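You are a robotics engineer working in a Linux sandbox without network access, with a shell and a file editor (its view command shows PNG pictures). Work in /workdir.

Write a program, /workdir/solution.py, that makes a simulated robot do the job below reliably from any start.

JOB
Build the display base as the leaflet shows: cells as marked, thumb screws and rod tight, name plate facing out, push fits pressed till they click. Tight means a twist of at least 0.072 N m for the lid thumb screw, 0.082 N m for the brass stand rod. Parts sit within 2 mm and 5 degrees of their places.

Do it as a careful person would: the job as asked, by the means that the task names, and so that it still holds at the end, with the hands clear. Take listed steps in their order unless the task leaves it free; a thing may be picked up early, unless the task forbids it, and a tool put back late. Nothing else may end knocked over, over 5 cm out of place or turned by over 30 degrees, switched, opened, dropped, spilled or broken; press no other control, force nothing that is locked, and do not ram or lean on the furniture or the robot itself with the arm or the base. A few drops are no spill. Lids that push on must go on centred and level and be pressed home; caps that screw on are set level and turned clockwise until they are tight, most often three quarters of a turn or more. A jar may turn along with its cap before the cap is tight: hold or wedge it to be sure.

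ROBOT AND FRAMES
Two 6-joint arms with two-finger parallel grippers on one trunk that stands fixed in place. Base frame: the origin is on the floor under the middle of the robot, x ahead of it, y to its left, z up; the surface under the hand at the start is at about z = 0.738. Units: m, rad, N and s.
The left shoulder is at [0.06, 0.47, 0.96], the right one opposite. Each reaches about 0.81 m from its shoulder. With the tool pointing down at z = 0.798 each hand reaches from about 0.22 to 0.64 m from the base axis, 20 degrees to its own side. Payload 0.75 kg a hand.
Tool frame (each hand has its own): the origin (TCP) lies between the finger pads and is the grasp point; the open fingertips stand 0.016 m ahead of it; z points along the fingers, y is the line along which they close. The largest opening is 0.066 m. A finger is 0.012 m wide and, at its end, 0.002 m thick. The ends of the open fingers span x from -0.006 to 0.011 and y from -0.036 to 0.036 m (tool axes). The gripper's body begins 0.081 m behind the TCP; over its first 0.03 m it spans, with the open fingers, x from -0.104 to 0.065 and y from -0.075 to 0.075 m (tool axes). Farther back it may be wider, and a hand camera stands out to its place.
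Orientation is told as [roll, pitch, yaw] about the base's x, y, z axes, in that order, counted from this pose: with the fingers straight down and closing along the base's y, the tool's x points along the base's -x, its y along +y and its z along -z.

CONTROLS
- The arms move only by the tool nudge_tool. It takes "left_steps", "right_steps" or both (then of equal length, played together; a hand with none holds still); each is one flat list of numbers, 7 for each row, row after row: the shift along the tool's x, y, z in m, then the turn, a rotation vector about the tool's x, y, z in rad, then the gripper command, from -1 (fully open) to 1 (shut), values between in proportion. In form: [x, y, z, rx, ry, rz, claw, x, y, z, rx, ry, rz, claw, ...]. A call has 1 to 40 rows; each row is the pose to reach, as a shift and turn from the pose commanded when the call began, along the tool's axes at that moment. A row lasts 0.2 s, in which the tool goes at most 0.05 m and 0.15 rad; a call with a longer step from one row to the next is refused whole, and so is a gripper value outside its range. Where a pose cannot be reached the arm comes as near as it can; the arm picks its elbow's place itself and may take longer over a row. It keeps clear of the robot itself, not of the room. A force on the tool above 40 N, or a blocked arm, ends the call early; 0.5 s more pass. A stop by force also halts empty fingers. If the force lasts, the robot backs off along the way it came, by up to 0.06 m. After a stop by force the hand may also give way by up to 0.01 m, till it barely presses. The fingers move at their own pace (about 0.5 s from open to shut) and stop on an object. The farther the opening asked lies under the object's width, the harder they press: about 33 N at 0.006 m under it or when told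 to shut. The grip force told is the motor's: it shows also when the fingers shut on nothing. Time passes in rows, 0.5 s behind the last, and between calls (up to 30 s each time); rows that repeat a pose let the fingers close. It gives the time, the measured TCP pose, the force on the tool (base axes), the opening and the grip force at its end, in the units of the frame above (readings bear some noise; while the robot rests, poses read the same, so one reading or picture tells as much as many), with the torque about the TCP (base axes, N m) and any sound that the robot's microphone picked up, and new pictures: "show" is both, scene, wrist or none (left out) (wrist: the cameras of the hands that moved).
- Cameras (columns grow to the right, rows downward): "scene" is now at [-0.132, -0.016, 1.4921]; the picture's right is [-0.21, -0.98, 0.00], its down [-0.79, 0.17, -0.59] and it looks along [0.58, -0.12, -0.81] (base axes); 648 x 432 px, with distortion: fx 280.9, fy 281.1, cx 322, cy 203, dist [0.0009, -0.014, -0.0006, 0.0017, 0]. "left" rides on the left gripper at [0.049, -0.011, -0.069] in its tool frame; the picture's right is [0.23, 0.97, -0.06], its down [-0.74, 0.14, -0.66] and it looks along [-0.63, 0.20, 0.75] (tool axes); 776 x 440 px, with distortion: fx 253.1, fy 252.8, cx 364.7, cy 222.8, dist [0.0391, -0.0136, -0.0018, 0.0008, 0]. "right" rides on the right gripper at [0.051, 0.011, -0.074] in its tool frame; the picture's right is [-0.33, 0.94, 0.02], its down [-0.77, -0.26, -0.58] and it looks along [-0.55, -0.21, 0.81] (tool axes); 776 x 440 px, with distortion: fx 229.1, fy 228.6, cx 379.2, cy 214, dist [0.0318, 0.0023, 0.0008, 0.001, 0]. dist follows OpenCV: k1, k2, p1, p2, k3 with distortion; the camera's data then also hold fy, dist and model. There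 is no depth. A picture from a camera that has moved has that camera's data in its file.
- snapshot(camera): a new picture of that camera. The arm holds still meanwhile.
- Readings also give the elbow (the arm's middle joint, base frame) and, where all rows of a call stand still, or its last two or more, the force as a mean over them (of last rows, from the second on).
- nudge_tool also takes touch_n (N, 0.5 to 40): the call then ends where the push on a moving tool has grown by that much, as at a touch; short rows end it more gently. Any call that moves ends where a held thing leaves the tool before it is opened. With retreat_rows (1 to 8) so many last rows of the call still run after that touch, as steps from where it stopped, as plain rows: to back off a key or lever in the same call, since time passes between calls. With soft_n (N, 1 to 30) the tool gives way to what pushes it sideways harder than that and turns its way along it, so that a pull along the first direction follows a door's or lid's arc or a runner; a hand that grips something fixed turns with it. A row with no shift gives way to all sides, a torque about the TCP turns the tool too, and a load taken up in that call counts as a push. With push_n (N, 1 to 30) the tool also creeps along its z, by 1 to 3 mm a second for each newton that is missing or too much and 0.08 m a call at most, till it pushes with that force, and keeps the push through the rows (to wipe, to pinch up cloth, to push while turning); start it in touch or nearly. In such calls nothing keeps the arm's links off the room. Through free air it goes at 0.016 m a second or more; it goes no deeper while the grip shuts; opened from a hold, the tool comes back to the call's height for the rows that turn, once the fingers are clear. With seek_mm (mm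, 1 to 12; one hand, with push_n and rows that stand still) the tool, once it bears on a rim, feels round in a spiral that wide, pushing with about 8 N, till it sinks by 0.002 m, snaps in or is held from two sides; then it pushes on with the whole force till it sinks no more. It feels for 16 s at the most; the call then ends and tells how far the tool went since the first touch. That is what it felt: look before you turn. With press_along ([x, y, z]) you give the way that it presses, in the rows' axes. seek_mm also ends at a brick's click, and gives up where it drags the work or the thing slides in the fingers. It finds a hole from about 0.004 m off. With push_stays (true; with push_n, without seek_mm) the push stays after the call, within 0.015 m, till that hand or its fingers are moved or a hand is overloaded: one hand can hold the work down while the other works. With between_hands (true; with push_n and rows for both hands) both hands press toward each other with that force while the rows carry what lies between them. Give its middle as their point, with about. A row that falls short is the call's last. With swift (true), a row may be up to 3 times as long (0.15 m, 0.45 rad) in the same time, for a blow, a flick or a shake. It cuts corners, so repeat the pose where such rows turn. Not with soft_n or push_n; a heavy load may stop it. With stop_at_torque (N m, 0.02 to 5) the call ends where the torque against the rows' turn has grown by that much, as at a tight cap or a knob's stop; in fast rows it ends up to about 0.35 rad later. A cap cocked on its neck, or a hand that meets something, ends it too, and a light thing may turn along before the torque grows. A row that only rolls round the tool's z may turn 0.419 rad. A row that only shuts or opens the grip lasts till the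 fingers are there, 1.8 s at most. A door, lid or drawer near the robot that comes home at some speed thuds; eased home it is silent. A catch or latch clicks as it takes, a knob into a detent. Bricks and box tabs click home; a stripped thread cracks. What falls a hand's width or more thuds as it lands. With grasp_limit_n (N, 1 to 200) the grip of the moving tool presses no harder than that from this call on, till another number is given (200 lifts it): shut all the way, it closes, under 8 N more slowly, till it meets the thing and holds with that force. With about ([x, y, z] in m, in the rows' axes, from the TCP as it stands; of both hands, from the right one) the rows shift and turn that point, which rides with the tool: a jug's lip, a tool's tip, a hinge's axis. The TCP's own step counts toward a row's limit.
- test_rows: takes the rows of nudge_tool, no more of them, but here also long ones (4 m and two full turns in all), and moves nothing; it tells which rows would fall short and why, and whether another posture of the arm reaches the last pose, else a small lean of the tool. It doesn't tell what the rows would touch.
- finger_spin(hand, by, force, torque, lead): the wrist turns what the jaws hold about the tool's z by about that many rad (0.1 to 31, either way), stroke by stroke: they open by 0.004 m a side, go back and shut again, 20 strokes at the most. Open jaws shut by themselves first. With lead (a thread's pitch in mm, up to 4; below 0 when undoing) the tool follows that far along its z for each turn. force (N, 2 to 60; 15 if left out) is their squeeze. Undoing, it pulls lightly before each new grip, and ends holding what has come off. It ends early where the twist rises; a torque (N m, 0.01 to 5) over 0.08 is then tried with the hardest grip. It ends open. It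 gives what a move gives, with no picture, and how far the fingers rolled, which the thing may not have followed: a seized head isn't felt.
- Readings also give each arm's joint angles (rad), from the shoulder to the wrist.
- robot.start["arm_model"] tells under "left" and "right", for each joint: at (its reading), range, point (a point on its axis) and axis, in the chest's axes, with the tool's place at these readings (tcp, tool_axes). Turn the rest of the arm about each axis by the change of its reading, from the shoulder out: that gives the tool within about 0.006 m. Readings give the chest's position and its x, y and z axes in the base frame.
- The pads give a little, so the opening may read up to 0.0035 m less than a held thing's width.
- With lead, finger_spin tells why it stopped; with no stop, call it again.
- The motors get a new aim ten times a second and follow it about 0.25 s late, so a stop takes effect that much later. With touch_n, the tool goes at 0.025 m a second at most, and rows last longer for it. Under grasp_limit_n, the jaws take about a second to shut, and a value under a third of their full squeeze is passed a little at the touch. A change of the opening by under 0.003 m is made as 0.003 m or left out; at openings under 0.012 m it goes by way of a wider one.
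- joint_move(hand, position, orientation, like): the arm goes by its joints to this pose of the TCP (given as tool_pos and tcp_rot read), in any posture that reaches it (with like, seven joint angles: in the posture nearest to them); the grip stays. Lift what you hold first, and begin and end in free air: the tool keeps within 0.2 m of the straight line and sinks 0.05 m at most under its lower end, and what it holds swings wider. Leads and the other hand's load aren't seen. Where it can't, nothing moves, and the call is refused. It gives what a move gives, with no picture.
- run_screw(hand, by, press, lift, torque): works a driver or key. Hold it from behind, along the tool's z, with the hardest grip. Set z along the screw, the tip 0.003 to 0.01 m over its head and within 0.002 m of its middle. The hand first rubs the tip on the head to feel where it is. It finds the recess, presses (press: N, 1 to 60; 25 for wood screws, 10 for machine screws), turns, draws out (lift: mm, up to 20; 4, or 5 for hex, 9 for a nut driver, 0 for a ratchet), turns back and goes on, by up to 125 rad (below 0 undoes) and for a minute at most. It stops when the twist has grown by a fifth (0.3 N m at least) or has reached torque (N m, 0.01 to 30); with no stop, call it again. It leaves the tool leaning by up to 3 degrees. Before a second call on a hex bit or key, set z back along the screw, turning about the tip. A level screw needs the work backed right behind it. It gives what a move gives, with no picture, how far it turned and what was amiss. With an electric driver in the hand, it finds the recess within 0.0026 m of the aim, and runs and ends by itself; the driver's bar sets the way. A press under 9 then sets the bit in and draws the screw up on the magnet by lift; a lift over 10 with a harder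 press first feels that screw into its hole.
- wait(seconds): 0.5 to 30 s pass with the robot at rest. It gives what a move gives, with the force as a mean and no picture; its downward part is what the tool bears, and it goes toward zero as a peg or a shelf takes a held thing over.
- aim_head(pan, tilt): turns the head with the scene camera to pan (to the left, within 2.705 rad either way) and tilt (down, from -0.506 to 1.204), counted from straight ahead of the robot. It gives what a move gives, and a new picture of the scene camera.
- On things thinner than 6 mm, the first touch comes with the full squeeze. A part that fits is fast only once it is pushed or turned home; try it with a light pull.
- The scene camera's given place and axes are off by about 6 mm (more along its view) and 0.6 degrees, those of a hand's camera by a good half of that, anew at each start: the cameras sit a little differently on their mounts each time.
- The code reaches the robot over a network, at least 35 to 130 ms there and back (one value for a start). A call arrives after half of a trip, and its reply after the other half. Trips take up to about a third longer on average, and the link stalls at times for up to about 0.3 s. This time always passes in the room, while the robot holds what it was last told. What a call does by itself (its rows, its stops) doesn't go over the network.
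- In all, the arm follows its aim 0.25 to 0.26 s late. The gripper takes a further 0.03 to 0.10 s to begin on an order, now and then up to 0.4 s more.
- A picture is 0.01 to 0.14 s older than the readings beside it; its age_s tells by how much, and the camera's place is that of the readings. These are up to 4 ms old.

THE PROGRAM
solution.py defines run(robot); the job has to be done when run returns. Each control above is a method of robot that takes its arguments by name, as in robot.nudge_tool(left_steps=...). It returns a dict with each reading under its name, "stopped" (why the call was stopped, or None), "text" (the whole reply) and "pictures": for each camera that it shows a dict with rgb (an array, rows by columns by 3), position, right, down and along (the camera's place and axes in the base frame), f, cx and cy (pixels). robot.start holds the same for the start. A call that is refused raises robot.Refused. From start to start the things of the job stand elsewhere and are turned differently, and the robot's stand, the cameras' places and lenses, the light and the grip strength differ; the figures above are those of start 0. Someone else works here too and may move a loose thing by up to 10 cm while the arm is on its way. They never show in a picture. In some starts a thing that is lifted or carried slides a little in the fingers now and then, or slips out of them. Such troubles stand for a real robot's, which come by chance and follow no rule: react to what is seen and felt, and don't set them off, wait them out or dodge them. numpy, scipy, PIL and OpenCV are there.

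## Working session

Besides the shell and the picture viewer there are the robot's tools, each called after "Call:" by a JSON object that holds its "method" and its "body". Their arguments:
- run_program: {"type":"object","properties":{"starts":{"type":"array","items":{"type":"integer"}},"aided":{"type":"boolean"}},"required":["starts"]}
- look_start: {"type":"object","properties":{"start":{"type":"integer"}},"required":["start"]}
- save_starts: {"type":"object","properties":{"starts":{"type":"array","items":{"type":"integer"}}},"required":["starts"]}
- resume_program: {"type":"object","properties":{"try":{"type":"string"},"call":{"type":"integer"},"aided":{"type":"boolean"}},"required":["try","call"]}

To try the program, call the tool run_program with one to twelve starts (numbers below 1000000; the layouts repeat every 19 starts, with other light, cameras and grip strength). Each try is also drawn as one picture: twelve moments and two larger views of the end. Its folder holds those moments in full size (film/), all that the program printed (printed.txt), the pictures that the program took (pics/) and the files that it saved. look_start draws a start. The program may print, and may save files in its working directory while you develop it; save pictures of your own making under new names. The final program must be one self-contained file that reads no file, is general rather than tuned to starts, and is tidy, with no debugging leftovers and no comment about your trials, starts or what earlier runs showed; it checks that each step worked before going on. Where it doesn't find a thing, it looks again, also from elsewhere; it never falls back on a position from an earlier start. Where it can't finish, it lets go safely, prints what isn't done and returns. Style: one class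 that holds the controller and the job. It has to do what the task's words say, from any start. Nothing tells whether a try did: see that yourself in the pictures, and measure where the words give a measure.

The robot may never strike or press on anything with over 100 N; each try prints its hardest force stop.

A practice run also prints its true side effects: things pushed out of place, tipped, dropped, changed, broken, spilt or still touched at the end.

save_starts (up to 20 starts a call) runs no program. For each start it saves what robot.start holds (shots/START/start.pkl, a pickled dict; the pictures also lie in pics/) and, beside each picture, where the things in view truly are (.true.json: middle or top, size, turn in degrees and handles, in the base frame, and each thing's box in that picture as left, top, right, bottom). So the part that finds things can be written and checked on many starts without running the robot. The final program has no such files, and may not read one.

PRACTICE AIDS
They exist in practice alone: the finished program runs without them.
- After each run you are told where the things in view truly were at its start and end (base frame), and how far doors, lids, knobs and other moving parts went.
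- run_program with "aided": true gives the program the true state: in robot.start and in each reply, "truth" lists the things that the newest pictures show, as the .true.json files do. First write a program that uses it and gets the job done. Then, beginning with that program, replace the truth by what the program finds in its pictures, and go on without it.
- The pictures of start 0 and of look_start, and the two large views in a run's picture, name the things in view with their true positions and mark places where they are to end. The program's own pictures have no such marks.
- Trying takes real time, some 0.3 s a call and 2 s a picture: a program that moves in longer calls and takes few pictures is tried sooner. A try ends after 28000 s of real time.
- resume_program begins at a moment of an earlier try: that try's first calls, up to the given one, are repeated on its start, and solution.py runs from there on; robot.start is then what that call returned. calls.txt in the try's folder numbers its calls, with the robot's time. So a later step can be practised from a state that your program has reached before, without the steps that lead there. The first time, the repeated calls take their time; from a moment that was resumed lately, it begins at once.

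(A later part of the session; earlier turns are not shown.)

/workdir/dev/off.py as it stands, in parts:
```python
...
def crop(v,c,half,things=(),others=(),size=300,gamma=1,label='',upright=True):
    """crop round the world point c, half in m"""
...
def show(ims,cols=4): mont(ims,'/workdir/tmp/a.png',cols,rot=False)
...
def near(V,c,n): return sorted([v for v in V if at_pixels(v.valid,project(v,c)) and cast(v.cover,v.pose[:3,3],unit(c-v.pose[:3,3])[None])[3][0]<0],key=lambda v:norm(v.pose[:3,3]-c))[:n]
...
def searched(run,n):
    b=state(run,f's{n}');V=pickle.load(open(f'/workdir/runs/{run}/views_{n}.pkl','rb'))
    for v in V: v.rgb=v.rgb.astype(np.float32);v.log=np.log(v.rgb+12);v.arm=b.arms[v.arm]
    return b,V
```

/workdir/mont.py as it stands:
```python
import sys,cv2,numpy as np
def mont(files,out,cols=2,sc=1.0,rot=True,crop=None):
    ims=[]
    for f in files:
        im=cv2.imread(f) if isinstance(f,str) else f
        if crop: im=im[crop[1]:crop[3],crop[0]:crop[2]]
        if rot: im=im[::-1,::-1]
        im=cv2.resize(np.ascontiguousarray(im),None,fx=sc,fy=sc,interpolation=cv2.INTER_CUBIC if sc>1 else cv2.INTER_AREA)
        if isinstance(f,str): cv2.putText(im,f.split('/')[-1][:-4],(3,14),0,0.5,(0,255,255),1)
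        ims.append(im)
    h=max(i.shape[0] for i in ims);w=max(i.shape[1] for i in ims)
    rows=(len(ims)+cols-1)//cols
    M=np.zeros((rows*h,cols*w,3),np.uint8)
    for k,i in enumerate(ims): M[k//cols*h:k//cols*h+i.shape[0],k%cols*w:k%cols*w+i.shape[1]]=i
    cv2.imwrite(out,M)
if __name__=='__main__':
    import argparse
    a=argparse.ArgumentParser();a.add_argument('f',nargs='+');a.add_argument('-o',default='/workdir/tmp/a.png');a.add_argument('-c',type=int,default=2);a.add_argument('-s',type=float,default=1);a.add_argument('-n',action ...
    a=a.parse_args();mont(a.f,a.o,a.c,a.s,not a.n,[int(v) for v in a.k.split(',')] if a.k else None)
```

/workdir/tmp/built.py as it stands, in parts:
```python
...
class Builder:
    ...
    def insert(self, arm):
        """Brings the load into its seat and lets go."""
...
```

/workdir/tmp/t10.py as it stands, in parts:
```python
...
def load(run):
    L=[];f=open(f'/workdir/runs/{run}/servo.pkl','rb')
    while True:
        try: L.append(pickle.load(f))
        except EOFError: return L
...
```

```bash
cd /workdir && cat dev/devrun.py dev/off.py dev/ed.py; cat dev/lg.sh dev/kind.sh; cat tmp/r1.py
```

```text
from hooks import *
m=module(os.path.abspath('built.py'));globals().update({k:v for k,v in vars(m).items() if k[0]!='_'})
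U=np.array([1e3,1e3,1e3,57.3,57.3,57.3]);np.set_printoptions(precision=1)
sys.path.insert(0,'/workdir');from mont import mont
CROPS=[];T0=time.time()
def slim(views): return [Record(**{**{k:x for k,x in vars(v).items() if k not in('grid','depth','stuff','marks')},'rgb':v.rgb.round().astype(np.uint8),'log':None,'arm':v.arm.hand}) for v in views]
def crop(v,c,half,things=(),others=(),size=300,gamma=1,label=''):
    u=project(v,c);h=half*v.f[0]/apply(inv(v.pose),c)[2];k=size/(2*h);R=-np.eye(2)
    A=np.c_[k*R,size/2-k*R@u]
    im=cv2.warpAffine(v.rgb[...,::-1].astype(np.float32),A,(size,size),flags=cv2.INTER_CUBIC)
    im=(255*(im.clip(0,255)/255)**gamma).astype(np.uint8)
    for th,col in zip((things,others),((0,255,0),(255,255,0))):
      if th:
        for p in visible_edges(v,th,others if th is things else things,max(1.2,8/k)).pixel@A[:,:2].T+A[:,2]: cv2.circle(im,tuple(int(round(x*8)) for x in p),4,col,-1,cv2.LINE_AA,3)
    cv2.putText(im,label,(3,13),0,.45,(0,255,255),1)
    return im
def dump(im,name):
    os.makedirs('crops',exist_ok=True);cv2.imwrite(f'crops/{len(CROPS):03d}_{name}.jpg',im);CROPS.append(name)
NAME={'lid':'base lid','plate':'name plate','cell':'battery cell','board':'dimmer board','flasher':'flasher module','screw':'lid thumb screw','cap':'dimmer cap','lamp':'uplight lamp','rod':'brass stand rod','mount':'hull mount'}
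class Dev(Builder):
    def L(s,*a): log(f'[{s.robot.n}]',*[round(float(x),2) if isinstance(x,float) else x for x in a])
    def note(s,*a): s.L('NOTE',*a,s.tr(s.in_work))
    def tr(s,part):
        T=[t for t in getattr(s.robot,'seen',[]) if 'centre' in t];box=[t for t in T if t['name']=='display base box'];T=[t for t in T if t['name']==NAME[part.kind]]
        if not(T and box): return ''
        box=box[0];t=min(T,key=lambda t:norm(np.array(t['centre'])-apply(s.kit@part.pose,part.model.middle)));K=pose(rz(box['yaw']*DEG),(*box['centre'][:2],box['foot_top_z'][0]))
        return f"TRUE {apply(inv(K),t['centre'])*1e3} yaw {t['yaw']} tilt {t['tilt']} box {box['centre'][:2]} {box['yaw']}"
    def st(s,n,arm):
        p=arm.load
        if p and p.plan.final: s.L('>>',n,step_between(s.goal(p.plan.step)@p.plan.twin,s.tool(arm)@p.in_hand)*U,'w %.1f'%(arm.width*1e3),'F',arm.wrench[:3],'FAST'*p.fast)
        else: s.L('>>',n,apply(s.tool(arm),TIP)*1e3,'w %.1f'%(arm.width*1e3),'F',arm.wrench[:3])
    def follow(s,arm,path,**kw):
        q0=arm.q
        try: super().follow(arm,path,**kw)
        finally:
            with open('joints.pkl','ab') as f: pickle.dump(dict(n=s.robot.n,hand=arm.hand,q0=q0,before=[q0,*path][-2],goal=path[-1],q=arm.q,aim=arm.aim,rows=len(path),free=kw.get('free',True),astray=arm.astray,load=arm.load and arm.load.kind,wrench=arm.wrench),f)
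            s.L('follow',arm.hand[0],len(path),'to',s.tool(arm)[:3,3]*1e3,'miss',step_between(s.tool(arm,path[-1]),s.tool(arm))*U,'F',arm.wrench[:3])
    def bear(s,arm,path,forces,*a,**kw):
        try: super().bear(arm,path,forces,*a,**kw)
        finally: s.st(sys._getframe(1).f_code.co_name+' %.0f'%-np.array(forces)[-1][2],arm)
    def lower(s,arm,*a): s.st('above',arm);super().lower(arm,*a);s.st('lowered',arm)
    def grip(s,arm,w): super().grip(arm,w);s.L('grip %.1f -> %.1f'%(w*1e3,arm.width*1e3),s.robot.last[arm.hand+'_grip_force'])
    def pick(s,part,plan):
        s.L('PICK',part.kind,plan.arm.hand,'cost',float(plan.cost),plan.final,plan.grasp.point*1e3,float(plan.depth*1e3),'tilt',[round(math.asin(s.grasp_pose(plan.grasp,S,0)[2,0])/DEG) for S in (plan.start,plan.end)],'at',part.pose[:3,3]*1e3);r=super().pick(part,plan);r or s.L('REPLAN');return r
    def insert(s,arm): save(s);super().insert(arm)
    def seated(s,views,part):
        r=super().seated(views,part);G=s.goal(part.step);s.L('SEATED',r,step_between(G,part.pose)[:3]*1e3,'tilt %.1f'%(math.acos(min(1,G[:3,2]@part.pose[:3,2]))/DEG),s.tr(part));return r
    def say(s,e): s.L('SETBACK',e,'<'.join(f.name for f in traceback.extract_tb(e.__traceback__)[::-1] if 'built' in f.filename))
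    def poke(s,part): s.L('POKE',part.kind);return super().poke(part)
    def swing(s,part):
        save(s);a,arc=super().swing(part);s.L('SWING',a.hand,len(arc)*5,'tilt',round(math.asin(arc[0][2,0])/DEG),'z',round(arc[0][2,3]*1e3));return a,arc
    def place(s,step):
        s.L('=====',[x is step for x in s.steps].index(True),step.kind,'t %.0f'%(time.time()-T0),'sim %.0f'%s.robot.last['clock']);save(s);super().place(step)
    def search(s,views):
        if not views: return
        n=len(s.parts);pickle.dump(slim(views),open(f'views_{s.robot.n}.pkl','wb'));save(s,f's{s.robot.n}');super().search(views);s.L('SEARCH',len(views),[(p.kind,*(apply(p.pose,p.model.middle)*1e3).round().astype(int).tolist()) for p in s.parts[n:]])
    def look(s,arm):
        v=super().look(arm);os.makedirs('v',exist_ok=True);cv2.imwrite(f'v/{s.robot.n:04d}.jpg',v.rgb[...,::-1].round().astype(np.uint8),[1,97,cv2.IMWRITE_JPEG_SAMPLING_FACTOR,cv2.IMWRITE_JPEG_SAMPLING_FACTOR_444])
        pickle.dump(dict(view={**vars(v),'rgb':None,'log':None,'valid':np.packbits(v.valid),'arm':arm.hand,'cover':None},scale=s.scale,things=[(t.kind,v.tool@t.in_hand if t is arm.load else t.pose,t is arm.load,bool(getattr(t,'step',0))) for t in (s.mat,s.box,*s.parts)]),open(f'v/{s.robot.n:04d}.pkl','wb'));return v
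    def calibrate(s,arm,view):
        A=s.tool(arm);g=super().calibrate(arm,view);s.L('calib',g,step_between(A,s.tool(arm))*U,'scale %.4f'%s.scale);return g
    def refit(s,views,thing,*a):
        T,share=super().refit(views,thing,*a);M=pose(p=thing.model.middle);d=step_between(thing.pose@M,T@M);held=thing is views[0].arm.load
        if held: R=views[0].tool[:3,:3].T;d=np.r_[R@d[:3],R@d[3:]]
        s.L('held' if held else 'fit',thing.kind,'%.2f'%share,s._res.count,d*U,'crop',len(CROPS))
        dump(crop(views[0],(T@M)[:3,3],max(.028,.6*norm(thing.model.high-thing.model.low)),[(thing.model,T)],s.scenery(thing),340,.8,f'{len(CROPS)} [{s.robot.n}] {thing.kind} {share:.2f}'),thing.kind)
        return T,share
    def track(s,view,group,*a):
        P=group[0].pose;A=view.tool;ok=super().track(view,group,*a);r=s._res;s.L('observe',group[0].kind,'%.2f'%r.share,r.count,(step_between(P,group[0].pose)*U)[[0,1,5]],(step_between(A,view.tool)*U)[2:5]);return ok
    def match(s,*a): s._res=super().match(*a);return s._res
    def listen(s,reply):
        x=[l for l in reply.get('text','').splitlines() if l[:5] not in ('left_','left ','right','chest','clock','head ','taken','stops') and 'pic' not in l.lower()]
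        if x and hasattr(s,'kit'): s.L('TEXT',' | '.join(x)[:300])
        return super().listen(reply)
    def read_marks(s,views):
        super().read_marks(views);s.L('MARKS',[round(x.place[0,2]) for x in s.steps[:3]])
    def lettering(s,view,plate):
        r=super().lettering(view,plate);s.L('LETTERS %.3f'%np.median(r),''.join(str(min(9,int(x*20))) for x in r));return r
    def read_plate(s,plate): super().read_plate(plate);s.L('PLATE text faces',-plate.pose[:3,1],'up',plate.pose[:3,2])
    def route(s,part,goal):
        t=time.process_time();r=super().route(part,goal)
        if not r or time.process_time()-t>5: s.L('ROUTE',part.kind,bool(r),'cpu %.0f'%(time.process_time()-t))
        if not r: save(s,f'r{s.robot.n}')
        return r
def resume(robot,run,n):
    global T0;T0=time.time()
    b=restore(Dev,robot,f'/workdir/runs/{run}/state_{n}.pkl',int(str(n).lstrip('rs')))
    bp,mp=b.box.pose,b.mat.pose;b.set_scale(b.scale);b.box.pose,b.mat.pose=bp,mp
    for old in b.steps:
        new=min((x for x in STEPS if x.kind==old.kind),key=lambda x:norm(x.place[:2,3]-old.place[:2,3]));old.place=new.place
    for p in b.parts: p.model=solid(PART_SHAPES[p.kind],b.scale)
    return b
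START=int(os.getcwd().split('start')[-1]) if 'start' in os.getcwd() else 0
def go(b,f=None,skip=(),patience=3,limit=5400):
    m.PATIENCE=patience;failed=[]
    try:
        if not b.parts: b.take_stock()
        b.steps=[x for x in b.steps if x.kind not in skip]
        if f: f()
        while not f and b.undone() and time.time()-T0<limit:
            try: b.build()
            except Exception: log(traceback.format_exc()[-900:]);failed.append('CRASH')
            if b.undone():
                x,p=b.undone()[0];failed.append(x.kind);b.L('GIVE UP',x.kind);b.free_hands()
                if p: p.fast=True
                else: b.steps=[y for y in b.steps if y is not x and y.support!=x.kind and not (x.kind=='lid' and y.kind in('cap','mount'))]
        if not f: b.withdraw()
    except Exception: log(traceback.format_exc()[-900:]);failed.append('CRASH')
    save(b);print('calls',b.robot.n,'real %.0f'%(time.time()-T0),'wall %.0f'%b.robot.wall,'cpu %.0f'%time.process_time(),'failed',failed,'undone',[x.kind for x,_ in b.undone()],'setbacks',open('log.txt').read().count('SETBACK'))
"""offline helpers"""
import sys;sys.path.insert(0,'/workdir/dev');sys.path.insert(0,'/workdir')
from mock import *
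from mont import mont
m=module()
globals().update({k:v for k,v in vars(m).items() if k[0]!='_'})
U=np.array([1e3,1e3,1e3,57.3,57.3,57.3])
def crop(v,c,half,things=(),others=(),size=300,gamma=1,label='',upright=True):
    """crop round the world point c, half in m"""
    u=project(v,c);h=half*v.f[0]/apply(inv(v.pose),c)[2];k=size/(2*h)
    d=unit(project(v,c+1e-3*UP)-u) if upright else np.array([0,1.])
    R=np.array([[-d[1],d[0]],[-d[0],-d[1]]])
    A=np.c_[k*R,size/2-k*R@u]
    im=cv2.warpAffine(v.rgb[...,::-1].astype(np.float32),A,(size,size),flags=cv2.INTER_CUBIC)
    im=(255*(im.clip(0,255)/255)**gamma).astype(np.uint8)
    if things:
        for p in visible_edges(v,things,others,max(1.2,6/k)).pixel@A[:,:2].T+A[:,2]: cv2.circle(im,tuple(int(round(x*8)) for x in p),5,(0,255,0),-1,cv2.LINE_AA,3)
    cv2.putText(im,label,(3,13),0,.45,(0,255,255),1)
    return im
def show(ims,cols=4): mont(ims,'/workdir/tmp/a.png',cols,rot=False)
def centre(p): return apply(p.pose,(p.model.low+p.model.high)/2)
def near(V,c,n): return sorted([v for v in V if at_pixels(v.valid,project(v,c)) and cast(v.cover,v.pose[:3,3],unit(c-v.pose[:3,3])[None])[3][0]<0],key=lambda v:norm(v.pose[:3,3]-c))[:n]
def gt(st):
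    b,V,P,s=layout(m,st)
    for p,(k,T) in zip(P,pickle.load(open('/workdir/tmp/gt.pkl','rb'))[0][st]): p.pose=T
    return b,V,P
def state(run,n):
    b=Builder.__new__(Builder);d=pickle.load(open(f'/workdir/runs/{run}/state_{n}.pkl','rb'));d.pop('_truth');vars(b).update(d)
    bp,mp=b.box.pose,b.mat.pose;b.set_scale(b.scale);b.box.pose,b.mat.pose=bp,mp
    for p in b.parts: p.model=solid(PART_SHAPES[p.kind],b.scale)
    return b
def seen(run,n):
    """a saved picture with the things as they were believed"""
    d=pickle.load(open(f'/workdir/runs/{run}/v/{n:04d}.pkl','rb'));v=Record(**d['view']);v.rgb=cv2.imread(f'/workdir/runs/{run}/v/{n:04d}.jpg')[...,::-1].astype(np.float32);v.log=np.log(v.rgb+12)
    v.valid=np.unpackbits(v.valid)[:v.rgb[...,0].size].reshape(v.rgb.shape[:2]).astype(bool);v.cover=fingers_at(v.tool,v.width);v.n=n
    v.things=[Record(kind=k,pose=T,held=h,placed=pl,model=solid({'mat':mat_shapes,'box':box_shapes}.get(k,lambda:PART_SHAPES[k])(),d['scale'])) for k,T,h,pl in d['things']];return v
def searched(run,n):
    b=state(run,f's{n}');V=pickle.load(open(f'/workdir/runs/{run}/views_{n}.pkl','rb'))
    for v in V: v.rgb=v.rgb.astype(np.float32);v.log=np.log(v.rgb+12);v.arm=b.arms[v.arm]
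    return b,V
def sub(f,a,b):
    import glob;f,=glob.glob('/workdir/src/'+f+'*.py') if len(f)<3 else [f]
    t=open(f).read();assert t.count(a)==1,(f,a,t.count(a));open(f,'w').write(t.replace(a,b))
def between(f,a,b,new):
    """replaces from the start of a up to the start of b"""
    import glob;f,=glob.glob('/workdir/src/'+f+'*.py') if len(f)<3 else [f]
    t=open(f).read();assert t.count(a)==1,(f,a,t.count(a));i=t.index(a);j=t.index(b,i+1) if b else len(t);open(f,'w').write(t[:i]+new+t[j:])
#!/bin/bash
# lg.sh RUN [from-call] [to-call] [exclude-regex] [width]
awk -v a=${2:-0} -v b=${3:-99999} '{if(match($1,/^\[[0-9]+\]/))n=substr($1,2)+0; if(n>=a&&n<=b)print}' /workdir/runs/$1/log.txt | grep -v "TEXT stops so" | grep -v "${4:-follow\|observe\|calib\|saved}" | sed 's/  */ /g;s/\[ /[/g;s/ \]/]/g;s/\. / /g;s/\.\]/]/g;s/-0\([] ]\)/0\1/g' | cut -c1-${5:-190}
#!/bin/bash
# kind.sh RUN kind [include-regex]
awk -v k=$2 '/=====/{on=($4==k)} on' /workdir/runs/$1/log.txt | grep -v "TEXT stops so" | grep "${3:->>\|TEXT\|SEATED\|PICK\|SETBACK}" | sed 's/  */ /g;s/\[ /[/g;s/ \]/]/g;s/\. / /g;s/\.\]/]/g;s/-0\([] ]\)/0\1/g' | cut -c1-${4:-130}
import sys;sys.path.insert(0,'dev')
from off import *
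import re,time
S=[];om=m.merit
def merit(*a):
    r=om(*a);S.append((round(float(r),2),round(float(a[-1]),2)));return r
m.merit=merit
ims=[]
for run in sys.argv[1:]:
    L=open(f'runs/{run}/log.txt').read().splitlines();want=None;out=[]
    for l in L:
        if ' PICK ' in l: want=l.split()[2];at=np.array([float(x) for x in l.split('at [')[1].strip(' ]').split()])*MM
        elif want and f' fit {want}' in l:
            n=int(l.split(']')[0][1:]);v=seen(run,n);b=Builder.__new__(Builder);b.arms={};b.mat,b.box,*b.parts=v.things
            part=min((p for p in b.parts if p.kind==want),key=lambda p:norm(p.pose[:3,3]-at));P=part.pose;S.clear();t=time.time()
            try: b.recognise([v],part,spread((4,4,.7),(2,2,8)));ok=''
            except Setback: ok='FAIL'
            d=step_between(P@pose(p=part.model.middle),part.pose@pose(p=part.model.middle))*U
            if ok or norm(d[:3])>3 or len(S)>2 or want=='plate':
                print(run,n,want,ok,S[:2],max(S[2:],default=''),d.round(1),'%.1fs'%(time.time()-t))
                ims.append(crop(v,centre(part),.03 if want!='plate' else .04,[(part.model,part.pose)],b.scenery(part),size=190,label=f'{run[9:]}:{n} {ok}'))
            else: out.append(f'{want[:3]}{max(S)[0]}')
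            want=None
    print(' ',*out)
show(ims,8)
```

```bash
cd /workdir && ls shots | tr '\n' ' ' && python - <<'E'
import json,glob,os
for d in sorted(glob.glob('shots/*'),key=lambda x:int(x.split('/')[1])):
    T={}
    for f in glob.glob(d+'/pics/*.true.json'):
        j=json.load(open(f)); j=j if isinstance(j,list) else j.get('things',j)
        for t in j:
            if 'plate' in t['name']: T[t['name']]=t
    for t in T.values(): print(d,{k:v for k,v in t.items() if k in('name','centre','yaw','tilt','foot_top_z','size')})
E
```

```text
0 1 10 11 12 13 14 15 16 17 18 19 2 3 4 5 6 7 8 9 shots/0 {'name': 'name plate', 'centre': [0.368, -0.329, 0.758], 'size': [0.061, 0.003, 0.023], 'yaw': 82.0, 'tilt': 0, 'foot_top_z': [0.747, 0.77]}
shots/1 {'name': 'name plate', 'centre': [0.393, -0.345, 0.755], 'size': [0.061, 0.003, 0.024], 'yaw': 89.0, 'tilt': 0, 'foot_top_z': [0.743, 0.767]}
shots/2 {'name': 'name plate', 'centre': [0.3, -0.295, 0.755], 'size': [0.058, 0.003, 0.023], 'yaw': 76.0, 'tilt': 0, 'foot_top_z': [0.744, 0.767]}
shots/3 {'name': 'name plate', 'centre': [0.318, -0.405, 0.753], 'size': [0.059, 0.003, 0.023], 'yaw': 84.0, 'tilt': 0, 'foot_top_z': [0.742, 0.765]}
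shots/4 {'name': 'name plate', 'centre': [0.285, -0.415, 0.754], 'size': [0.059, 0.003, 0.023], 'yaw': 68.0, 'tilt': 0, 'foot_top_z': [0.742, 0.765]}
shots/5 {'name': 'name plate', 'centre': [0.363, -0.309, 0.763], 'size': [0.059, 0.003, 0.023], 'yaw': 85.0, 'tilt': 0, 'foot_top_z': [0.752, 0.775]}
shots/6 {'name': 'name plate', 'centre': [0.334, -0.414, 0.755], 'size': [0.057, 0.003, 0.022], 'yaw': 97.0, 'tilt': 0, 'foot_top_z': [0.744, 0.766]}
shots/7 {'name': 'name plate', 'centre': [0.357, -0.325, 0.752], 'size': [0.061, 0.003, 0.024], 'yaw': 89.0, 'tilt': 0, 'foot_top_z': [0.74, 0.764]}
shots/8 {'name': 'name plate', 'centre': [0.321, -0.398, 0.764], 'size': [0.058, 0.003, 0.022], 'yaw': 102.0, 'tilt': 0, 'foot_top_z': [0.753, 0.775]}
shots/9 {'name': 'name plate', 'centre': [0.3, -0.259, 0.754], 'size': [0.058, 0.003, 0.022], 'yaw': 91.0, 'tilt': 0, 'foot_top_z': [0.743, 0.765]}
shots/10 {'name': 'name plate', 'centre': [0.362, -0.378, 0.761], 'size': [0.058, 0.003, 0.022], 'yaw': 93.0, 'tilt': 0, 'foot_top_z': [0.749, 0.772]}
shots/11 {'name': 'name plate', 'centre': [0.306, -0.305, 0.764], 'size': [0.058, 0.003, 0.022], 'yaw': 84.0, 'tilt': 0, 'foot_top_z': [0.752, 0.775]}
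shots/12 {'name': 'name plate', 'centre': [0.357, -0.319, 0.765], 'size': [0.059, 0.003, 0.023], 'yaw': 78.0, 'tilt': 0, 'foot_top_z': [0.754, 0.777]}
shots/13 {'name': 'name plate', 'centre': [0.349, -0.269, 0.768], 'size': [0.06, 0.003, 0.023], 'yaw': 93.0, 'tilt': 0, 'foot_top_z': [0.757, 0.78]}
shots/14 {'name': 'name plate', 'centre': [0.383, -0.323, 0.755], 'size': [0.059, 0.003, 0.023], 'yaw': 77.0, 'tilt': 0, 'foot_top_z': [0.744, 0.766]}
shots/15 {'name': 'name plate', 'centre': [0.382, -0.236, 0.763], 'size': [0.057, 0.003, 0.022], 'yaw': 88.0, 'tilt': 0, 'foot_top_z': [0.752, 0.774]}
shots/16 {'name': 'name plate', 'centre': [0.356, -0.321, 0.759], 'size': [0.061, 0.003, 0.024], 'yaw': 86.0, 'tilt': 0, 'foot_top_z': [0.747, 0.771]}
shots/17 {'name': 'name plate', 'centre': [0.363, -0.371, 0.763], 'size': [0.06, 0.003, 0.023], 'yaw': 94.0, 'tilt': 0, 'foot_top_z': [0.752, 0.775]}
shots/18 {'name': 'name plate', 'centre': [0.373, -0.355, 0.758], 'size': [0.058, 0.003, 0.023], 'yaw': 86.0, 'tilt': 0, 'foot_top_z': [0.747, 0.769]}
shots/19 {'name': 'name plate', 'centre': [0.368, -0.329, 0.758], 'size': [0.061, 0.003, 0.023], 'yaw': 82.0, 'tilt': 0, 'foot_top_z': [0.747, 0.77]}
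```

```bash
cd /workdir && cat src/d_vision.py | sed -n 1,182p
```

```text
# ---------------------------------------------------------------- fitting models to pictures

def make_view(picture):
    """A picture freed of its distortion, with its lens, the camera's pose and the things that cover part of it."""
    K = np.array([[picture["f"], 0, picture["cx"]], [0, picture.get("fy", picture["f"]), picture["cy"]], [0, 0, 1]])
    rgb = np.asarray(picture["rgb"], np.float32)
    rows, columns = rgb.shape[:2]
    u, v = cv2.initUndistortRectifyMap(K, np.array(picture.get("dist", np.zeros(5)), float), None, K,
                                       (columns, rows), cv2.CV_32FC1)
    valid = (u > 2) & (u < columns - 3) & (v > 2) & (v < rows - 3)
    valid[[0, 1, -2, -1]] = valid[:, [0, 1, -2, -1]] = False
    axes = Rotation.from_matrix(np.c_[picture["right"], picture["down"], picture["along"]]).as_matrix()
    rgb = cv2.GaussianBlur(cv2.remap(rgb, u, v, cv2.INTER_LINEAR, borderMode=cv2.BORDER_REPLICATE), (0, 0), 0.6)
    return Record(rgb=rgb, log=np.log(rgb + 12), valid=valid, f=np.diag(K)[:2], centre=K[:2, 2],
                  pose=pose(axes, picture["position"]), cover=[], shows_box=False)


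def project(view, points):
    seen = apply(inv(view.pose), points)
    return seen[..., :2] / np.maximum(seen[..., 2:], 1e-4) * view.f + view.centre


def rays_through(view, pixels):
    flat = (np.asarray(pixels, float) - view.centre) / view.f
    return unit(np.concatenate([flat, np.ones_like(flat[..., :1])], -1)) @ view.pose[:3, :3].T


def at_pixels(image, pixels):
    rows, columns = image.shape[:2]
    index = (np.clip(pixels[..., 1] + 0.5, 0, rows - 1).astype(np.int32) * columns
             + np.clip(pixels[..., 0] + 0.5, 0, columns - 1).astype(np.int32))
    return image.reshape(rows * columns, *image.shape[2:]).take(index, axis=0)


def between_pixels(image, pixels):
    return cv2.remap(image, pixels.astype(np.float32), None, cv2.INTER_LINEAR, borderMode=cv2.BORDER_REPLICATE)


def subset(record, chosen):
    return Record(**{name: value[chosen] for name, value in vars(record).items()})


def visible_edges(view, things, others=(), spacing=5.0):
    """Points on those edges of the things that the camera should see, with the change of colour across each."""
    eye, pixel = view.pose[:3, 3], 1 / view.f[0]
    parts = []
    for number, (model, T) in enumerate(things):
        points, tangents, shapes = outline(model, apply(inv(T), eye), spacing * pixel)
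        parts.append((apply(T, points), tangents @ T[:3, :3].T, shapes, np.full(len(shapes), number)))
    e = Record(**dict(zip(("point", "tangent", "shape", "thing"), map(np.concatenate, zip(*parts)))))
    e.pixel = project(view, e.point)
    e = subset(e, at_pixels(view.valid, e.pixel))
    ray, far = unit(e.point - eye), norm(e.point - eye)
    side = unit(np.cross(e.tangent, ray))
    along = unit(project(view, e.point + 1e-5 * e.tangent) - e.pixel)
    e.normal = along[:, ::-1] * (1, -1)
    gain = ((project(view, e.point + side * (far * pixel)[:, None]) - e.pixel) * e.normal).sum(1)
    offsets = np.array([-1.8, -0.25, 0.25, 1.8])[:, None, None] * side * (pixel / (gain + 1e-9))[:, None]
    hits = cast([*things, *others, *view.cover], eye, unit(ray + offsets).reshape(-1, 3))
    depth, stuff, face, thing, shape = (a.reshape(4, -1) for a in hits)
    slack = 0.3 * MM + 1.5 * far * pixel
    own = (thing == e.thing) & ((abs(depth - far) < slack) | (shape == e.shape))
    free = depth > far - np.array([8, 1, 1, 8])[:, None] * slack
    differs = (stuff[1] != stuff[2]) | (face[1] != face[2]) | (abs(depth[1] - depth[2]) > 3 * MM + 2 * slack)
    shown = own[1:3].any(0) & free[1:3].any(0) & (free | own).all(0) & differs
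    e.alone = (stuff[0] == stuff[1]) & (stuff[2] == stuff[3]) & (face[0] == face[1]) & (face[2] == face[3])
    e.stuff = stuff[1:3].T
    change = TINTS[stuff[2]] - TINTS[stuff[1]]
    mirrors = (VARIETY[stuff, 0] >= 0.5) | ((stuff == STUFF["brass"]) & (face == 5))
    known = ~mirrors[1:3].any(0) & (norm(change) > 0.75)
    e.change = unit(change) * known[:, None]
    masked = (stuff[1] == stuff[2]) & (stuff[0] != stuff[3])
    thin = (stuff[1] != stuff[2]) & (stuff[0] == stuff[3])
    return subset(e, shown & ~masked & ~thin)


def edge_strength(difference, change):
    """How much (0 to 1) steps in log colour look like the edges expected; change is zero where any step will do."""
    signed = np.einsum("...k,...k->...", difference, change)
    square = np.where(change.any(-1), np.maximum(signed, 0) ** 2 * 0.25,
                      np.einsum("...k,...k->...", difference, difference))
    return square / (square + np.float32(0.012))


def pixel_flow(view, points, pivot):
    """How the pixels of points move with a shift, and with a turn and a swelling about pivot: n by 2 by 7."""
    seen = apply(inv(view.pose), points)
    axes = view.pose[:3, :3].T
    shift = (axes[:2] - (seen[:, :2] / seen[:, 2:])[..., None] * axes[2]) * (view.f / seen[:, 2:])[..., None]
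    return np.concatenate([shift, np.cross((points - pivot)[:, None], shift), shift @ (points - pivot)[..., None]], -1)


def rough_step(seen):
    """Searches the whole range of doubt for the best overlay; the flows are pixels for each standard deviation."""
    random = np.random.default_rng(0)
    chosen = [random.permutation(len(flow))[:200 // len(seen)] for _, _, flow in seen]
    seen = [(view, subset(edges, some), flow[some]) for (view, edges, flow), some in zip(seen, chosen)]
    across = np.concatenate([np.einsum("nk,nkp->np", e.normal, flow) for _, e, flow in seen])
    power, axes = np.linalg.eigh(across.T @ across / len(across))
    pixels = np.sqrt(np.maximum(power, 1e-9))
    guesses = random.normal(size=(1200, len(power))) * 1.2
    guesses[0] = 0
    for width, keep in ((max(3.0, pixels.max() / 2.5), 40), (max(2.5, pixels.max() / 4), 25), (2.0, 12), (1.5, 1)):
        score = -0.003 * (guesses ** 2).sum(1)
        for view, e, flow in seen:
            spots = (e.pixel + (guesses @ flow.reshape(-1, len(power)).T).reshape(len(guesses), -1, 2)).astype(np.float32)
            arm = (width * e.normal).astype(np.float32)
            steps = (at_pixels(view.log, spots + arm) - at_pixels(view.log, spots - arm)) * np.float32(width ** -0.7)
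            score += edge_strength(steps, e.change.astype(np.float32)).sum(1) / len(across)
        best = guesses[np.argsort(-score)[:keep]]
        jitter = (random.normal(size=(500, len(power))) * np.minimum(0.5 * width / pixels, 0.7)) @ axes.T
        guesses = np.r_[best, best[random.integers(keep, size=500)] + jitter * random.uniform(0.2, 1, (500, 1))]
    return best[0]


def edge_candidates(view, edges, reach):
    """The three best edges within reach (pixels) across each edge point: their offsets and strengths."""
    ticks = np.arange(-reach - 2, reach + 3)
    line = edges.pixel[:, None] + ticks[:, None] * edges.normal[:, None]
    along = (edges.normal[:, ::-1] * (1, -1))[:, None]
    profile = sum(between_pixels(view.rgb, line + k * along) for k in (-1.3, 0, 1.3)) / 3 + 12
    slope = norm(profile[:, 2:] - profile[:, :-2])
    strength = edge_strength(np.log(profile[:, 3:-1] / profile[:, 1:-3]), edges.change[:, None])
    before, here, after = slope[:, :-2], slope[:, 1:-1], slope[:, 2:]
    strength *= (here >= before) & (here > after) & (here > 4)
    offset = ticks[2:-2] + np.clip(0.5 * (after - before) / np.maximum(2 * here - before - after, 1e-6), -0.5, 0.5)
    best = np.argsort(-strength, axis=1)[:, :3]
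    return np.take_along_axis(offset, best, 1), np.take_along_axis(strength, best, 1)


def fit(views, things, others, pivot, doubt, spacing=4.0, search=True, swell=0.0):
    """Finds the common move of the things that lays their edges on those of the pictures.

    The columns of doubt are the moves (shift, turn about pivot) of one standard deviation each; the search
    over their whole range uses the first five views. Things may look larger or smaller by the share swell
    without being taken for nearer or farther. Gives the move as a pose, the share of edges met, how closely
    they are met (0 to 1), their number and the covariance left.
    """
    size = doubt.shape[1] + 1
    state, weight = np.zeros(size), np.eye(size)
    result = Record(move=np.eye(4), share=0.0, closeness=0.0, count=0, covariance=doubt @ doubt.T)
    for reach, blurs in ((0, ()), (6, (3.0, 2.2, 1.6, 1.2)), (3, (1.2, 0.9, 0.7, 0.7)))[0 if search else 1:]:
        placed = [(model, result.move @ T) for model, T in things]
        seen = [(view, visible_edges(view, placed, others, spacing)) for view in (views if reach else views[:5])]
        seen = [(view, edges, pixel_flow(view, edges.point, apply(result.move, pivot)) @ block_diag(doubt, swell))
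                for view, edges in seen if len(edges.pixel) >= 6]
        if not seen:
            result.share = result.closeness = 0.0
            return result
        if not reach:
            state = rough_step(seen)
        else:
            rows = [(np.einsum("nk,nkp->np", edges.normal, flow), edges.alone, *edge_candidates(view, edges, reach))
                    for view, edges, flow in seen]
            across, alone, offsets, strengths = map(np.concatenate, zip(*rows))
            offsets += (across[:, :-1] @ state[:-1])[:, None]
            for blur in blurs:
                misses = offsets - (across @ state)[:, None]
                belief = strengths * np.exp(-0.5 * (misses / blur) ** 2)
                belief *= (np.where(alone, 1, 0.3) / (belief.sum(1) + 0.25) / (1.5 * blur) ** 2)[:, None]
                weight = (across.T * belief.sum(1)) @ across + np.eye(size)
                state = state + np.linalg.solve(weight, across.T @ (belief * misses).sum(1) - state)
            misses, clear = offsets - (across @ state)[:, None], np.minimum(2.5 * strengths, 1)
            result.share, result.count = (clear * (abs(misses) < 1.2)).max(1).mean(), len(misses)
            result.closeness = (clear * np.exp(-misses ** 2)).max(1).mean()
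        result.move = stepped(pose(p=pivot), doubt @ state[:-1]) @ pose(p=-pivot)
    result.covariance = doubt @ np.linalg.inv(weight)[:-1, :-1] @ doubt.T
    return result


def swell_of(model):
    """By what share blur and light may change a thing's apparent size."""
    return MM / norm(model.high - model.low)


def spread(shift, angle, axes=np.eye(3)):
    """Doubt of so many mm along and degrees about the given axes."""
    doubt = np.zeros((6, 6))
    doubt[:3, :3], doubt[3:, 3:] = axes[:3, :3] * np.multiply(shift, MM), axes[:3, :3] * np.multiply(angle, DEG)
    return doubt
```

```bash
cd /workdir && ls runs/030_start10 | head -50 | tr '\n' ' '; echo; grep -n "plate\|SEARCH" runs/030_start10/log.txt | cut -c1-260 | head -40; cat dev/hooks.py
```

```text
built.py calls.txt crops film film.png log.txt pics printed.txt solution.py state_115.pkl state_125.pkl state_157.pkl state_183.pkl state_200.pkl state_247.pkl state_256.pkl state_266.pkl state_332.pkl state_341.pkl state_366.pkl state_37.pkl state_375.pkl state_401.pkl state_423.pkl state_430.pkl state_440.pkl state_472.pkl state_49.pkl state_549.pkl state_623.pkl state_632.pkl state_658.pkl state_69.pkl state_78.pkl state_r427.pkl state_s157.pkl state_s332.pkl state_s37.pkl state_s423.pkl v views_157.pkl views_332.pkl views_37.pkl views_423.pkl 
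33:[37] SEARCH 15 [('lid', 219, -3, 8), ('board', -215, 37, 16), ('mount', -53, 148, 5), ('rod', -323, 47, 65), ('cell', -210, -49, 7), ('cell', -367, -59, 5), ('cell', -354, -115, 8), ('flasher', -272, 50, 6), ('cap', -300, -2, 8), ('lamp', 346, -102, 9), ('l
225:[157] SEARCH 3 [('screw', -71, 7, 35)]
504:[332] SEARCH 3 [('lamp', 135, -134, 9)]
613:[401] ===== 4 plate t 1732 sim 877
617:[403] fit plate 0.56 133 [  2.2 -13.7  -0.   -0.5   0.1  -1.7] crop 78
621:[405] fit plate 0.71 130 [-3.2  8.   0.1  0.8 -0.1  2.3] crop 79
624:[405] PICK plate right cost 0.11 True [ 0.   0.  16.9] 6.5 tilt [1, 0] at [ 235.4 -120.5    4.5]
627:[407] fit plate 0.66 55 [-3.7 12.4 -0.  -0.7 -0.2 -0.5] crop 80
633:[413] fit plate 0.67 180 [-0.4  0.   0.1  0.6 -0.1  0. ] crop 81
635:[414] SETBACK the fingers missed the plate pick<fetch<place<build
646:[423] SEARCH 3 [('plate', 237, -130, 2)]
647:[423] ===== 4 plate t 1771 sim 921
651:[425] fit plate 0.82 91 [ 2.1  0.6  0.1  0.1 -0.1  4.7] crop 82
655:[427] fit plate 0.46 95 [-0.1  2.6 -0.1 -0.  -0.  -1.2] crop 83
658:[427] ROUTE plate False cpu 2
660:[427] SETBACK no plate is found that a hand can take fetch<place<build
661:[427] GIVE UP plate
"""development wrapper: builds the sources, logs calls, saves and restores the controller state"""
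import glob,sys,time,pickle,os,types,json,traceback
os.environ['OMP_NUM_THREADS']=os.environ['OPENBLAS_NUM_THREADS']='1'
def source(): return ''.join(open(f).read() for f in sorted(glob.glob('/workdir/src/*.py')))
def module(path=None):
    m=types.ModuleType('built');sys.modules['built']=m;t=source();path=path or '/workdir/tmp/built.py';open(path,'w').write(t)
    exec(compile(t,path,'exec'),m.__dict__);m.cv2.setNumThreads(1);m.np.set_printoptions(precision=2,suppress=True,linewidth=200);return m
class Proxy:
    def __init__(s,robot,n=0): s._r=robot;s.n=n;s.start=robot.start;s.Refused=robot.Refused;s.truth={};s.last=robot.start;s.wall=0;s.note(robot.start)
    def note(s,r):
        t=r.get('truth')
        if t:
            s.seen=t if isinstance(t,list) else t['things']
            for x in (t if isinstance(t,list) else t['things']):
                if 'size' in x:
                    L=s.truth.setdefault(x['name'],[]);L[:]=[u for u in L if sum((a-b)**2 for a,b in zip(u['centre'],x['centre']))>.01**2]+[x]
    def __getattr__(s,k):
        f=getattr(s._r,k)
        def g(**kw):
            t=time.time()
            try: r=f(**kw)
            finally: s.n+=1;s.wall+=time.time()-t
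            s.note(r)
            if 'left_width' in r: s.last=r
            s.reply=r
            return r
        return g
def log(*a):
    with open('log.txt','a') as f: print(*a,file=f)
def save(b,name=None):
    d={k:v for k,v in vars(b).items() if k!='robot'};d['_truth']=b.robot.truth
    pickle.dump(d,open(f'state_{name or b.robot.n}.pkl','wb'));log('saved',b.robot.n)
def restore(cls,robot,path,n):
    b=cls.__new__(cls);d=pickle.load(open(path,'rb'));b.robot=Proxy(robot,n);b.robot.truth=d.pop('_truth');vars(b).update(d);return b
```

```bash
cd /workdir && export OMP_NUM_THREADS=1 OPENBLAS_NUM_THREADS=1 && python - <<'E'
import sys;sys.path.insert(0,'dev')
from off import *
b,V=searched('030_start10',37)
c=np.array([.235,-.12,.01])
ims=[crop(v,c,.05,size=300,label=str([x is v for x in V].index(True))) for v in near(V,c,4)]
b,V=searched('030_start10',423)
ims+=[crop(v,c,.05,size=300) for v in near(V,c,3)]
show(ims,4)
for n in (37,49,401):
    d=pickle.load(open(f'runs/030_start10/state_{n}.pkl','rb'));print(d['_truth'].get('name plate'))
E
```

```text
[{'name': 'name plate', 'centre': [0.362, -0.378, 0.761], 'size': [0.058, 0.003, 0.022], 'yaw': 93.0, 'tilt': 0, 'foot_top_z': [0.749, 0.772]}]
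[{'name': 'name plate', 'centre': [0.362, -0.378, 0.761], 'size': [0.058, 0.003, 0.022], 'yaw': 93.0, 'tilt': 0, 'foot_top_z': [0.749, 0.772]}]
[{'name': 'name plate', 'centre': [0.362, -0.378, 0.761], 'size': [0.058, 0.003, 0.022], 'yaw': 93.0, 'tilt': 0, 'foot_top_z': [0.749, 0.772]}, {'name': 'name plate', 'centre': [0.355, -0.381, 0.751], 'size': [0.058, 0.003, 0.022], 'yaw': 91.0, 'tilt': 90, 'foot_top_z': [0.749, 0.752]}]
```

View /workdir/tmp/a.png

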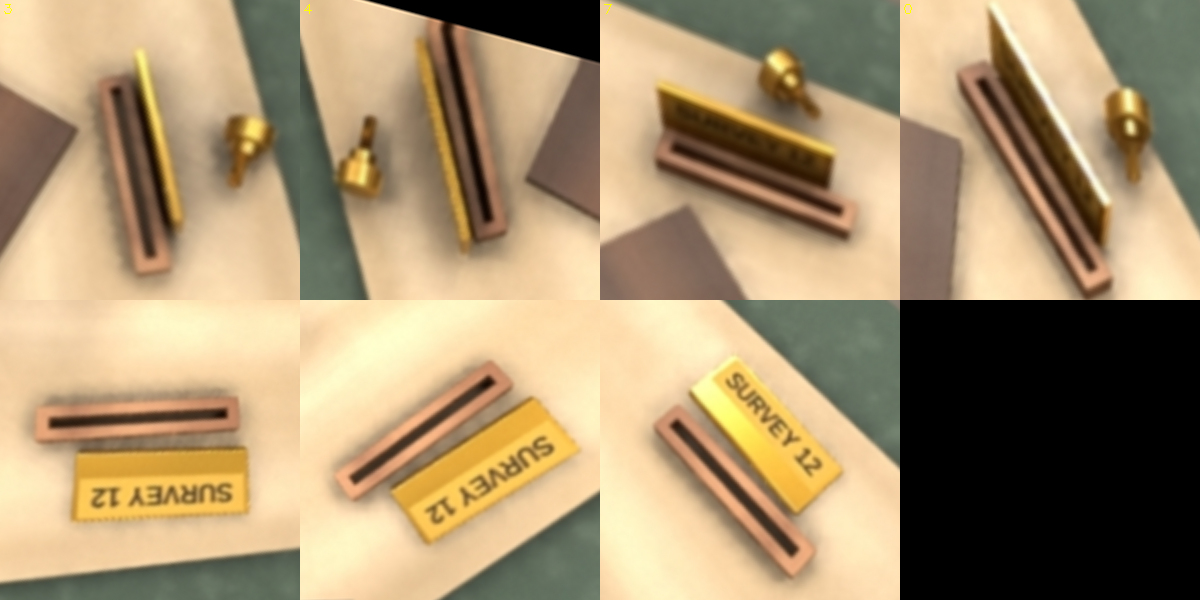

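```bash
cd /workdir && export OMP_NUM_THREADS=1 OPENBLAS_NUM_THREADS=1 && python - <<'E'
import sys;sys.path.insert(0,'dev')
from off import *
for n in (49,69,78,115,125,157,183,200,247,256,266,332,341,366,375,401):
    d=pickle.load(open(f'runs/030_start10/state_{n}.pkl','rb'));print(n,[(t['centre'],t['tilt']) for t in d['_truth'].get('name plate')])
E
dev/lg.sh 030_start10 37 130 | head -70
```

```text
49 [([0.362, -0.378, 0.761], 0)]
69 [([0.362, -0.378, 0.761], 0)]
78 [([0.362, -0.378, 0.761], 0), ([0.355, -0.38, 0.751], 90)]
115 [([0.362, -0.378, 0.761], 0), ([0.355, -0.38, 0.751], 90)]
125 [([0.362, -0.378, 0.761], 0), ([0.355, -0.38, 0.751], 90)]
157 [([0.362, -0.378, 0.761], 0), ([0.355, -0.38, 0.751], 90)]
183 [([0.362, -0.378, 0.761], 0), ([0.355, -0.38, 0.751], 90)]
200 [([0.362, -0.378, 0.761], 0), ([0.355, -0.38, 0.751], 90)]
247 [([0.362, -0.378, 0.761], 0), ([0.355, -0.38, 0.751], 90)]
256 [([0.362, -0.378, 0.761], 0), ([0.355, -0.38, 0.751], 90)]
266 [([0.362, -0.378, 0.761], 0), ([0.355, -0.38, 0.751], 90)]
332 [([0.362, -0.378, 0.761], 0), ([0.355, -0.381, 0.751], 90)]
341 [([0.362, -0.378, 0.761], 0), ([0.355, -0.381, 0.751], 90)]
366 [([0.362, -0.378, 0.761], 0), ([0.355, -0.381, 0.751], 90)]
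375 [([0.362, -0.378, 0.761], 0), ([0.355, -0.381, 0.751], 90)]
401 [([0.362, -0.378, 0.761], 0), ([0.355, -0.381, 0.751], 90)]
[37] SEARCH 15 [('lid', 219, -3, 8), ('board', -215, 37, 16), ('mount', -53, 148, 5), ('rod', -323, 47, 65), ('cell', -210, -49, 7), ('cell', -367, -59, 5), ('cell', -354, -115, 8), ('flashe
[37] MARKS [1, 1, 1]
[37] ===== 0 lid t 165 sim 108
[40] PICK lid right cost 0.01 True [0 0 10.8] 5.0 tilt [0, 0] at [219.3 -3.1 -0.2]
[42] fit lid 0.93 632 [0.5 -0.3 1.7 -0.6 -0.6 0.1] crop 0
[46] fit lid 0.85 1401 [0.1 0.3 0.3 -0.1 0.2 0] crop 1
[47] grip 0.0 -> 23.0 29.6
[49] held lid 0.88 896 [-0.2 0.2 0 0.2 -0.4 0.1] crop 2
[51] held lid 0.88 896 [0 0 0 0 0 0] crop 3
[54] held lid 0.88 897 [0 0 0 0 0 0.1] crop 4
[57] >> above [-0.4 0.2 19.8 -0.3 -0.2 0.1] w 23.0 F [-3.6 -2.7 -1.3] 
[62] >> lowered [-0.2 0.7 1.2 0.2 0.2 0.3] w 23.0 F [-5.8 -4.2 2.4] 
[63] >> press 8 [-0.1 0.6 1.2 0.2 0.3 0.5] w 23.0 F [-2.7 -2.1 4.5] 
[64] >> press 1 [-0.1 0.7 1.1 0.2 0.3 0.5] w 23.0 F [1.4 1 3.7] 
[65] held lid 0.90 905 [0.1 0 -0.3 0 0.7 0.7] crop 5
[66] grip 29.2 -> 29.0 0.0
[68] grip 50.0 -> 49.9 0.1
[69] fit lid 0.97 638 [-0.1 0.6 0.6 -0.3 -0.3 -0.2] crop 6
[69] SEATED True [0 0.6 1.3] tilt 0.4 TRUE [1 -0.1 36] yaw -87.0 tilt 0 box [0.473, -0.137] -87.0
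[69] ===== 1 screw t 262 sim 190
[69] PICK screw right cost 2.26 True [0 0 18.7] 3.5 tilt [43, -45] at [218.5 -142.7 7.2]
[71] fit screw 0.84 111 [0.5 -0.3 -0.4 0.2 0.3 0.4] crop 7
[75] fit screw 0.80 255 [-0.4 0.4 -1.9 -0.4 -0.7 -1.2] crop 8
[76] grip 0.0 -> 13.4 29.8
[78] held screw 0.84 119 [0 -0.4 0.9 -0.1 -0.6 0.1] crop 9
[80] held screw 0.88 106 [0.1 0 -0.5 -0.1 2.6 0.1] crop 10
[82] held screw 0.85 121 [-0.1 0.4 0 -0.1 -0.6 0.1] crop 11
[86] >> feel_for_hole 3 [-0.1 -2.2 11.4 -12.2 -0.2 0.1] w 13.4 F [-8.8 -2.1 7.3] 
[87] >> feel_for_hole 3 [-0.4 -1.5 11.3 -12.4 -0.1 -0.2] w 13.4 F [-7.6 -1.6 7.7] 
[88] >> feel_for_hole 3 [-1 0.8 11.1 0.5 0 -0.1] w 13.4 F [0.8 0.5 1.8] 
[88] >> above [-1 0.8 11.1 0.5 0 -0.1] w 13.4 F [0.8 0.5 1.8] 
[89] >> lowered [-1 0.9 11.1 0.3 0.2 -0.2] w 13.4 F [-5.4 -2 6.4] 
[90] >> press 1 [-1.1 0.9 11.1 0.3 0.2 -0.2] w 13.4 F [-3 -0.4 1.3] 
[91] held screw 0.87 99 [0.2 -0.1 -0.3 -0.2 1.2 0.2] crop 12
[93] held screw 0.83 121 [-0.2 0.2 0 -0.4 -0.8 0.5] crop 13
[96] >> feel_for_hole 3 [1.8 -0.6 11.5 -12.1 -0.3 0] w 13.4 F [-10.6 -3.3 9.9] 
[97] >> feel_for_hole 3 [1.3 0.1 11.3 -12.5 -0.3 0] w 13.7 F [-10.1 -2.8 9.8] 
[98] >> feel_for_hole 3 [0.1 3.4 11.2 0.4 -0.2 0] w 13.7 F [2.1 0.4 3.6] 
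[98] >> above [0.1 3.4 11.2 0.4 -0.2 0] w 13.7 F [2.1 0.4 3.6] 
[99] >> lowered [-1.4 5 11.4 0.2 0.4 -0.1] w 13.7 F [-7.1 -2.5 6.3] 
[100] >> press 1 [-1 4.7 11.3 0.1 0.3 -0.1] w 13.7 F [0.8 0.2 -0.3] 
[101] held screw 0.85 111 [0.1 0.1 -0.4 -0.7 1.5 0.7] crop 14
[103] held screw 0.80 123 [0.1 0.1 -0.1 0 0.5 0] crop 15
[106] >> feel_for_hole 3 [-1.6 -2.7 11.6 -12.3 -0.3 -0.1] w 13.7 F [-7.5 -2.6 7.3] 
[107] >> feel_for_hole 3 [-2.3 -0.7 11.1 -12.1 -0.2 0] w 13.7 F [-7.9 -0.7 6.9] 
[108] >> feel_for_hole 3 [-2.1 0.6 8.9 -12.1 -0.5 -0.2] w 13.7 F [-6.7 -0.5 3.1] 
[109] >> feel_for_hole 3 [-3.3 0.7 6 -0.1 -0.2 0] w 13.7 F [-3.1 0.3 1.6] 
[110] >> press 1 [-3.3 0.6 6 -0.2 -0.3 0.1] w 13.7 F [-3.3 0.1 0.7] 
[111] held screw 0.88 101 [0.1 0 -0.2 0 0.1 0] crop 16
[112] grip 19.8 -> 19.7 0.1
[114] grip 50.0 -> 49.7 0.0
[115] fit screw 0.78 72 [0 0 -0.3 0.1 0.4 0] crop 17
[115] SEATED True [0 0 2.7] tilt 0.4 TRUE [77.1 0 35] yaw -78.0 tilt 0 box [0.476, -0.137] -87.0
[115] ===== 2 screw t 449 sim 275
[115] PICK screw right cost 2.25 False [0 0 18.7] 5.0 tilt [0, 20] at [338.6 25 6.8]
[117] fit screw 0.92 92 [-1.4 3.1 -0.3 -20.8 1 -0.1] crop 18
[117] REPLAN
[117] PICK screw right cost 1.9 True [0 0 18.7] 3.5 tilt [-17, 52] at [337.2 27.4 2.5]
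[119] fit screw 0.95 93 [0.2 -0.6 -0.3 -0.6 0 -0.3] crop 19
[122] fit screw 0.81 192 [-0.2 -0.3 0.7 -0.8 0 -0.5] crop 20
[123] grip 0.0 -> 13.4 29.8
[125] held screw 0.97 68 [-2.6 -0.3 2.3 0 -8.4 0] crop 21
[127] held screw 0.94 67 [2.6 0 1 0.2 15.6 0.2] crop 22
[129] held screw 0.83 65 [-0.1 0 0.4 0 1.4 0] crop 23
```

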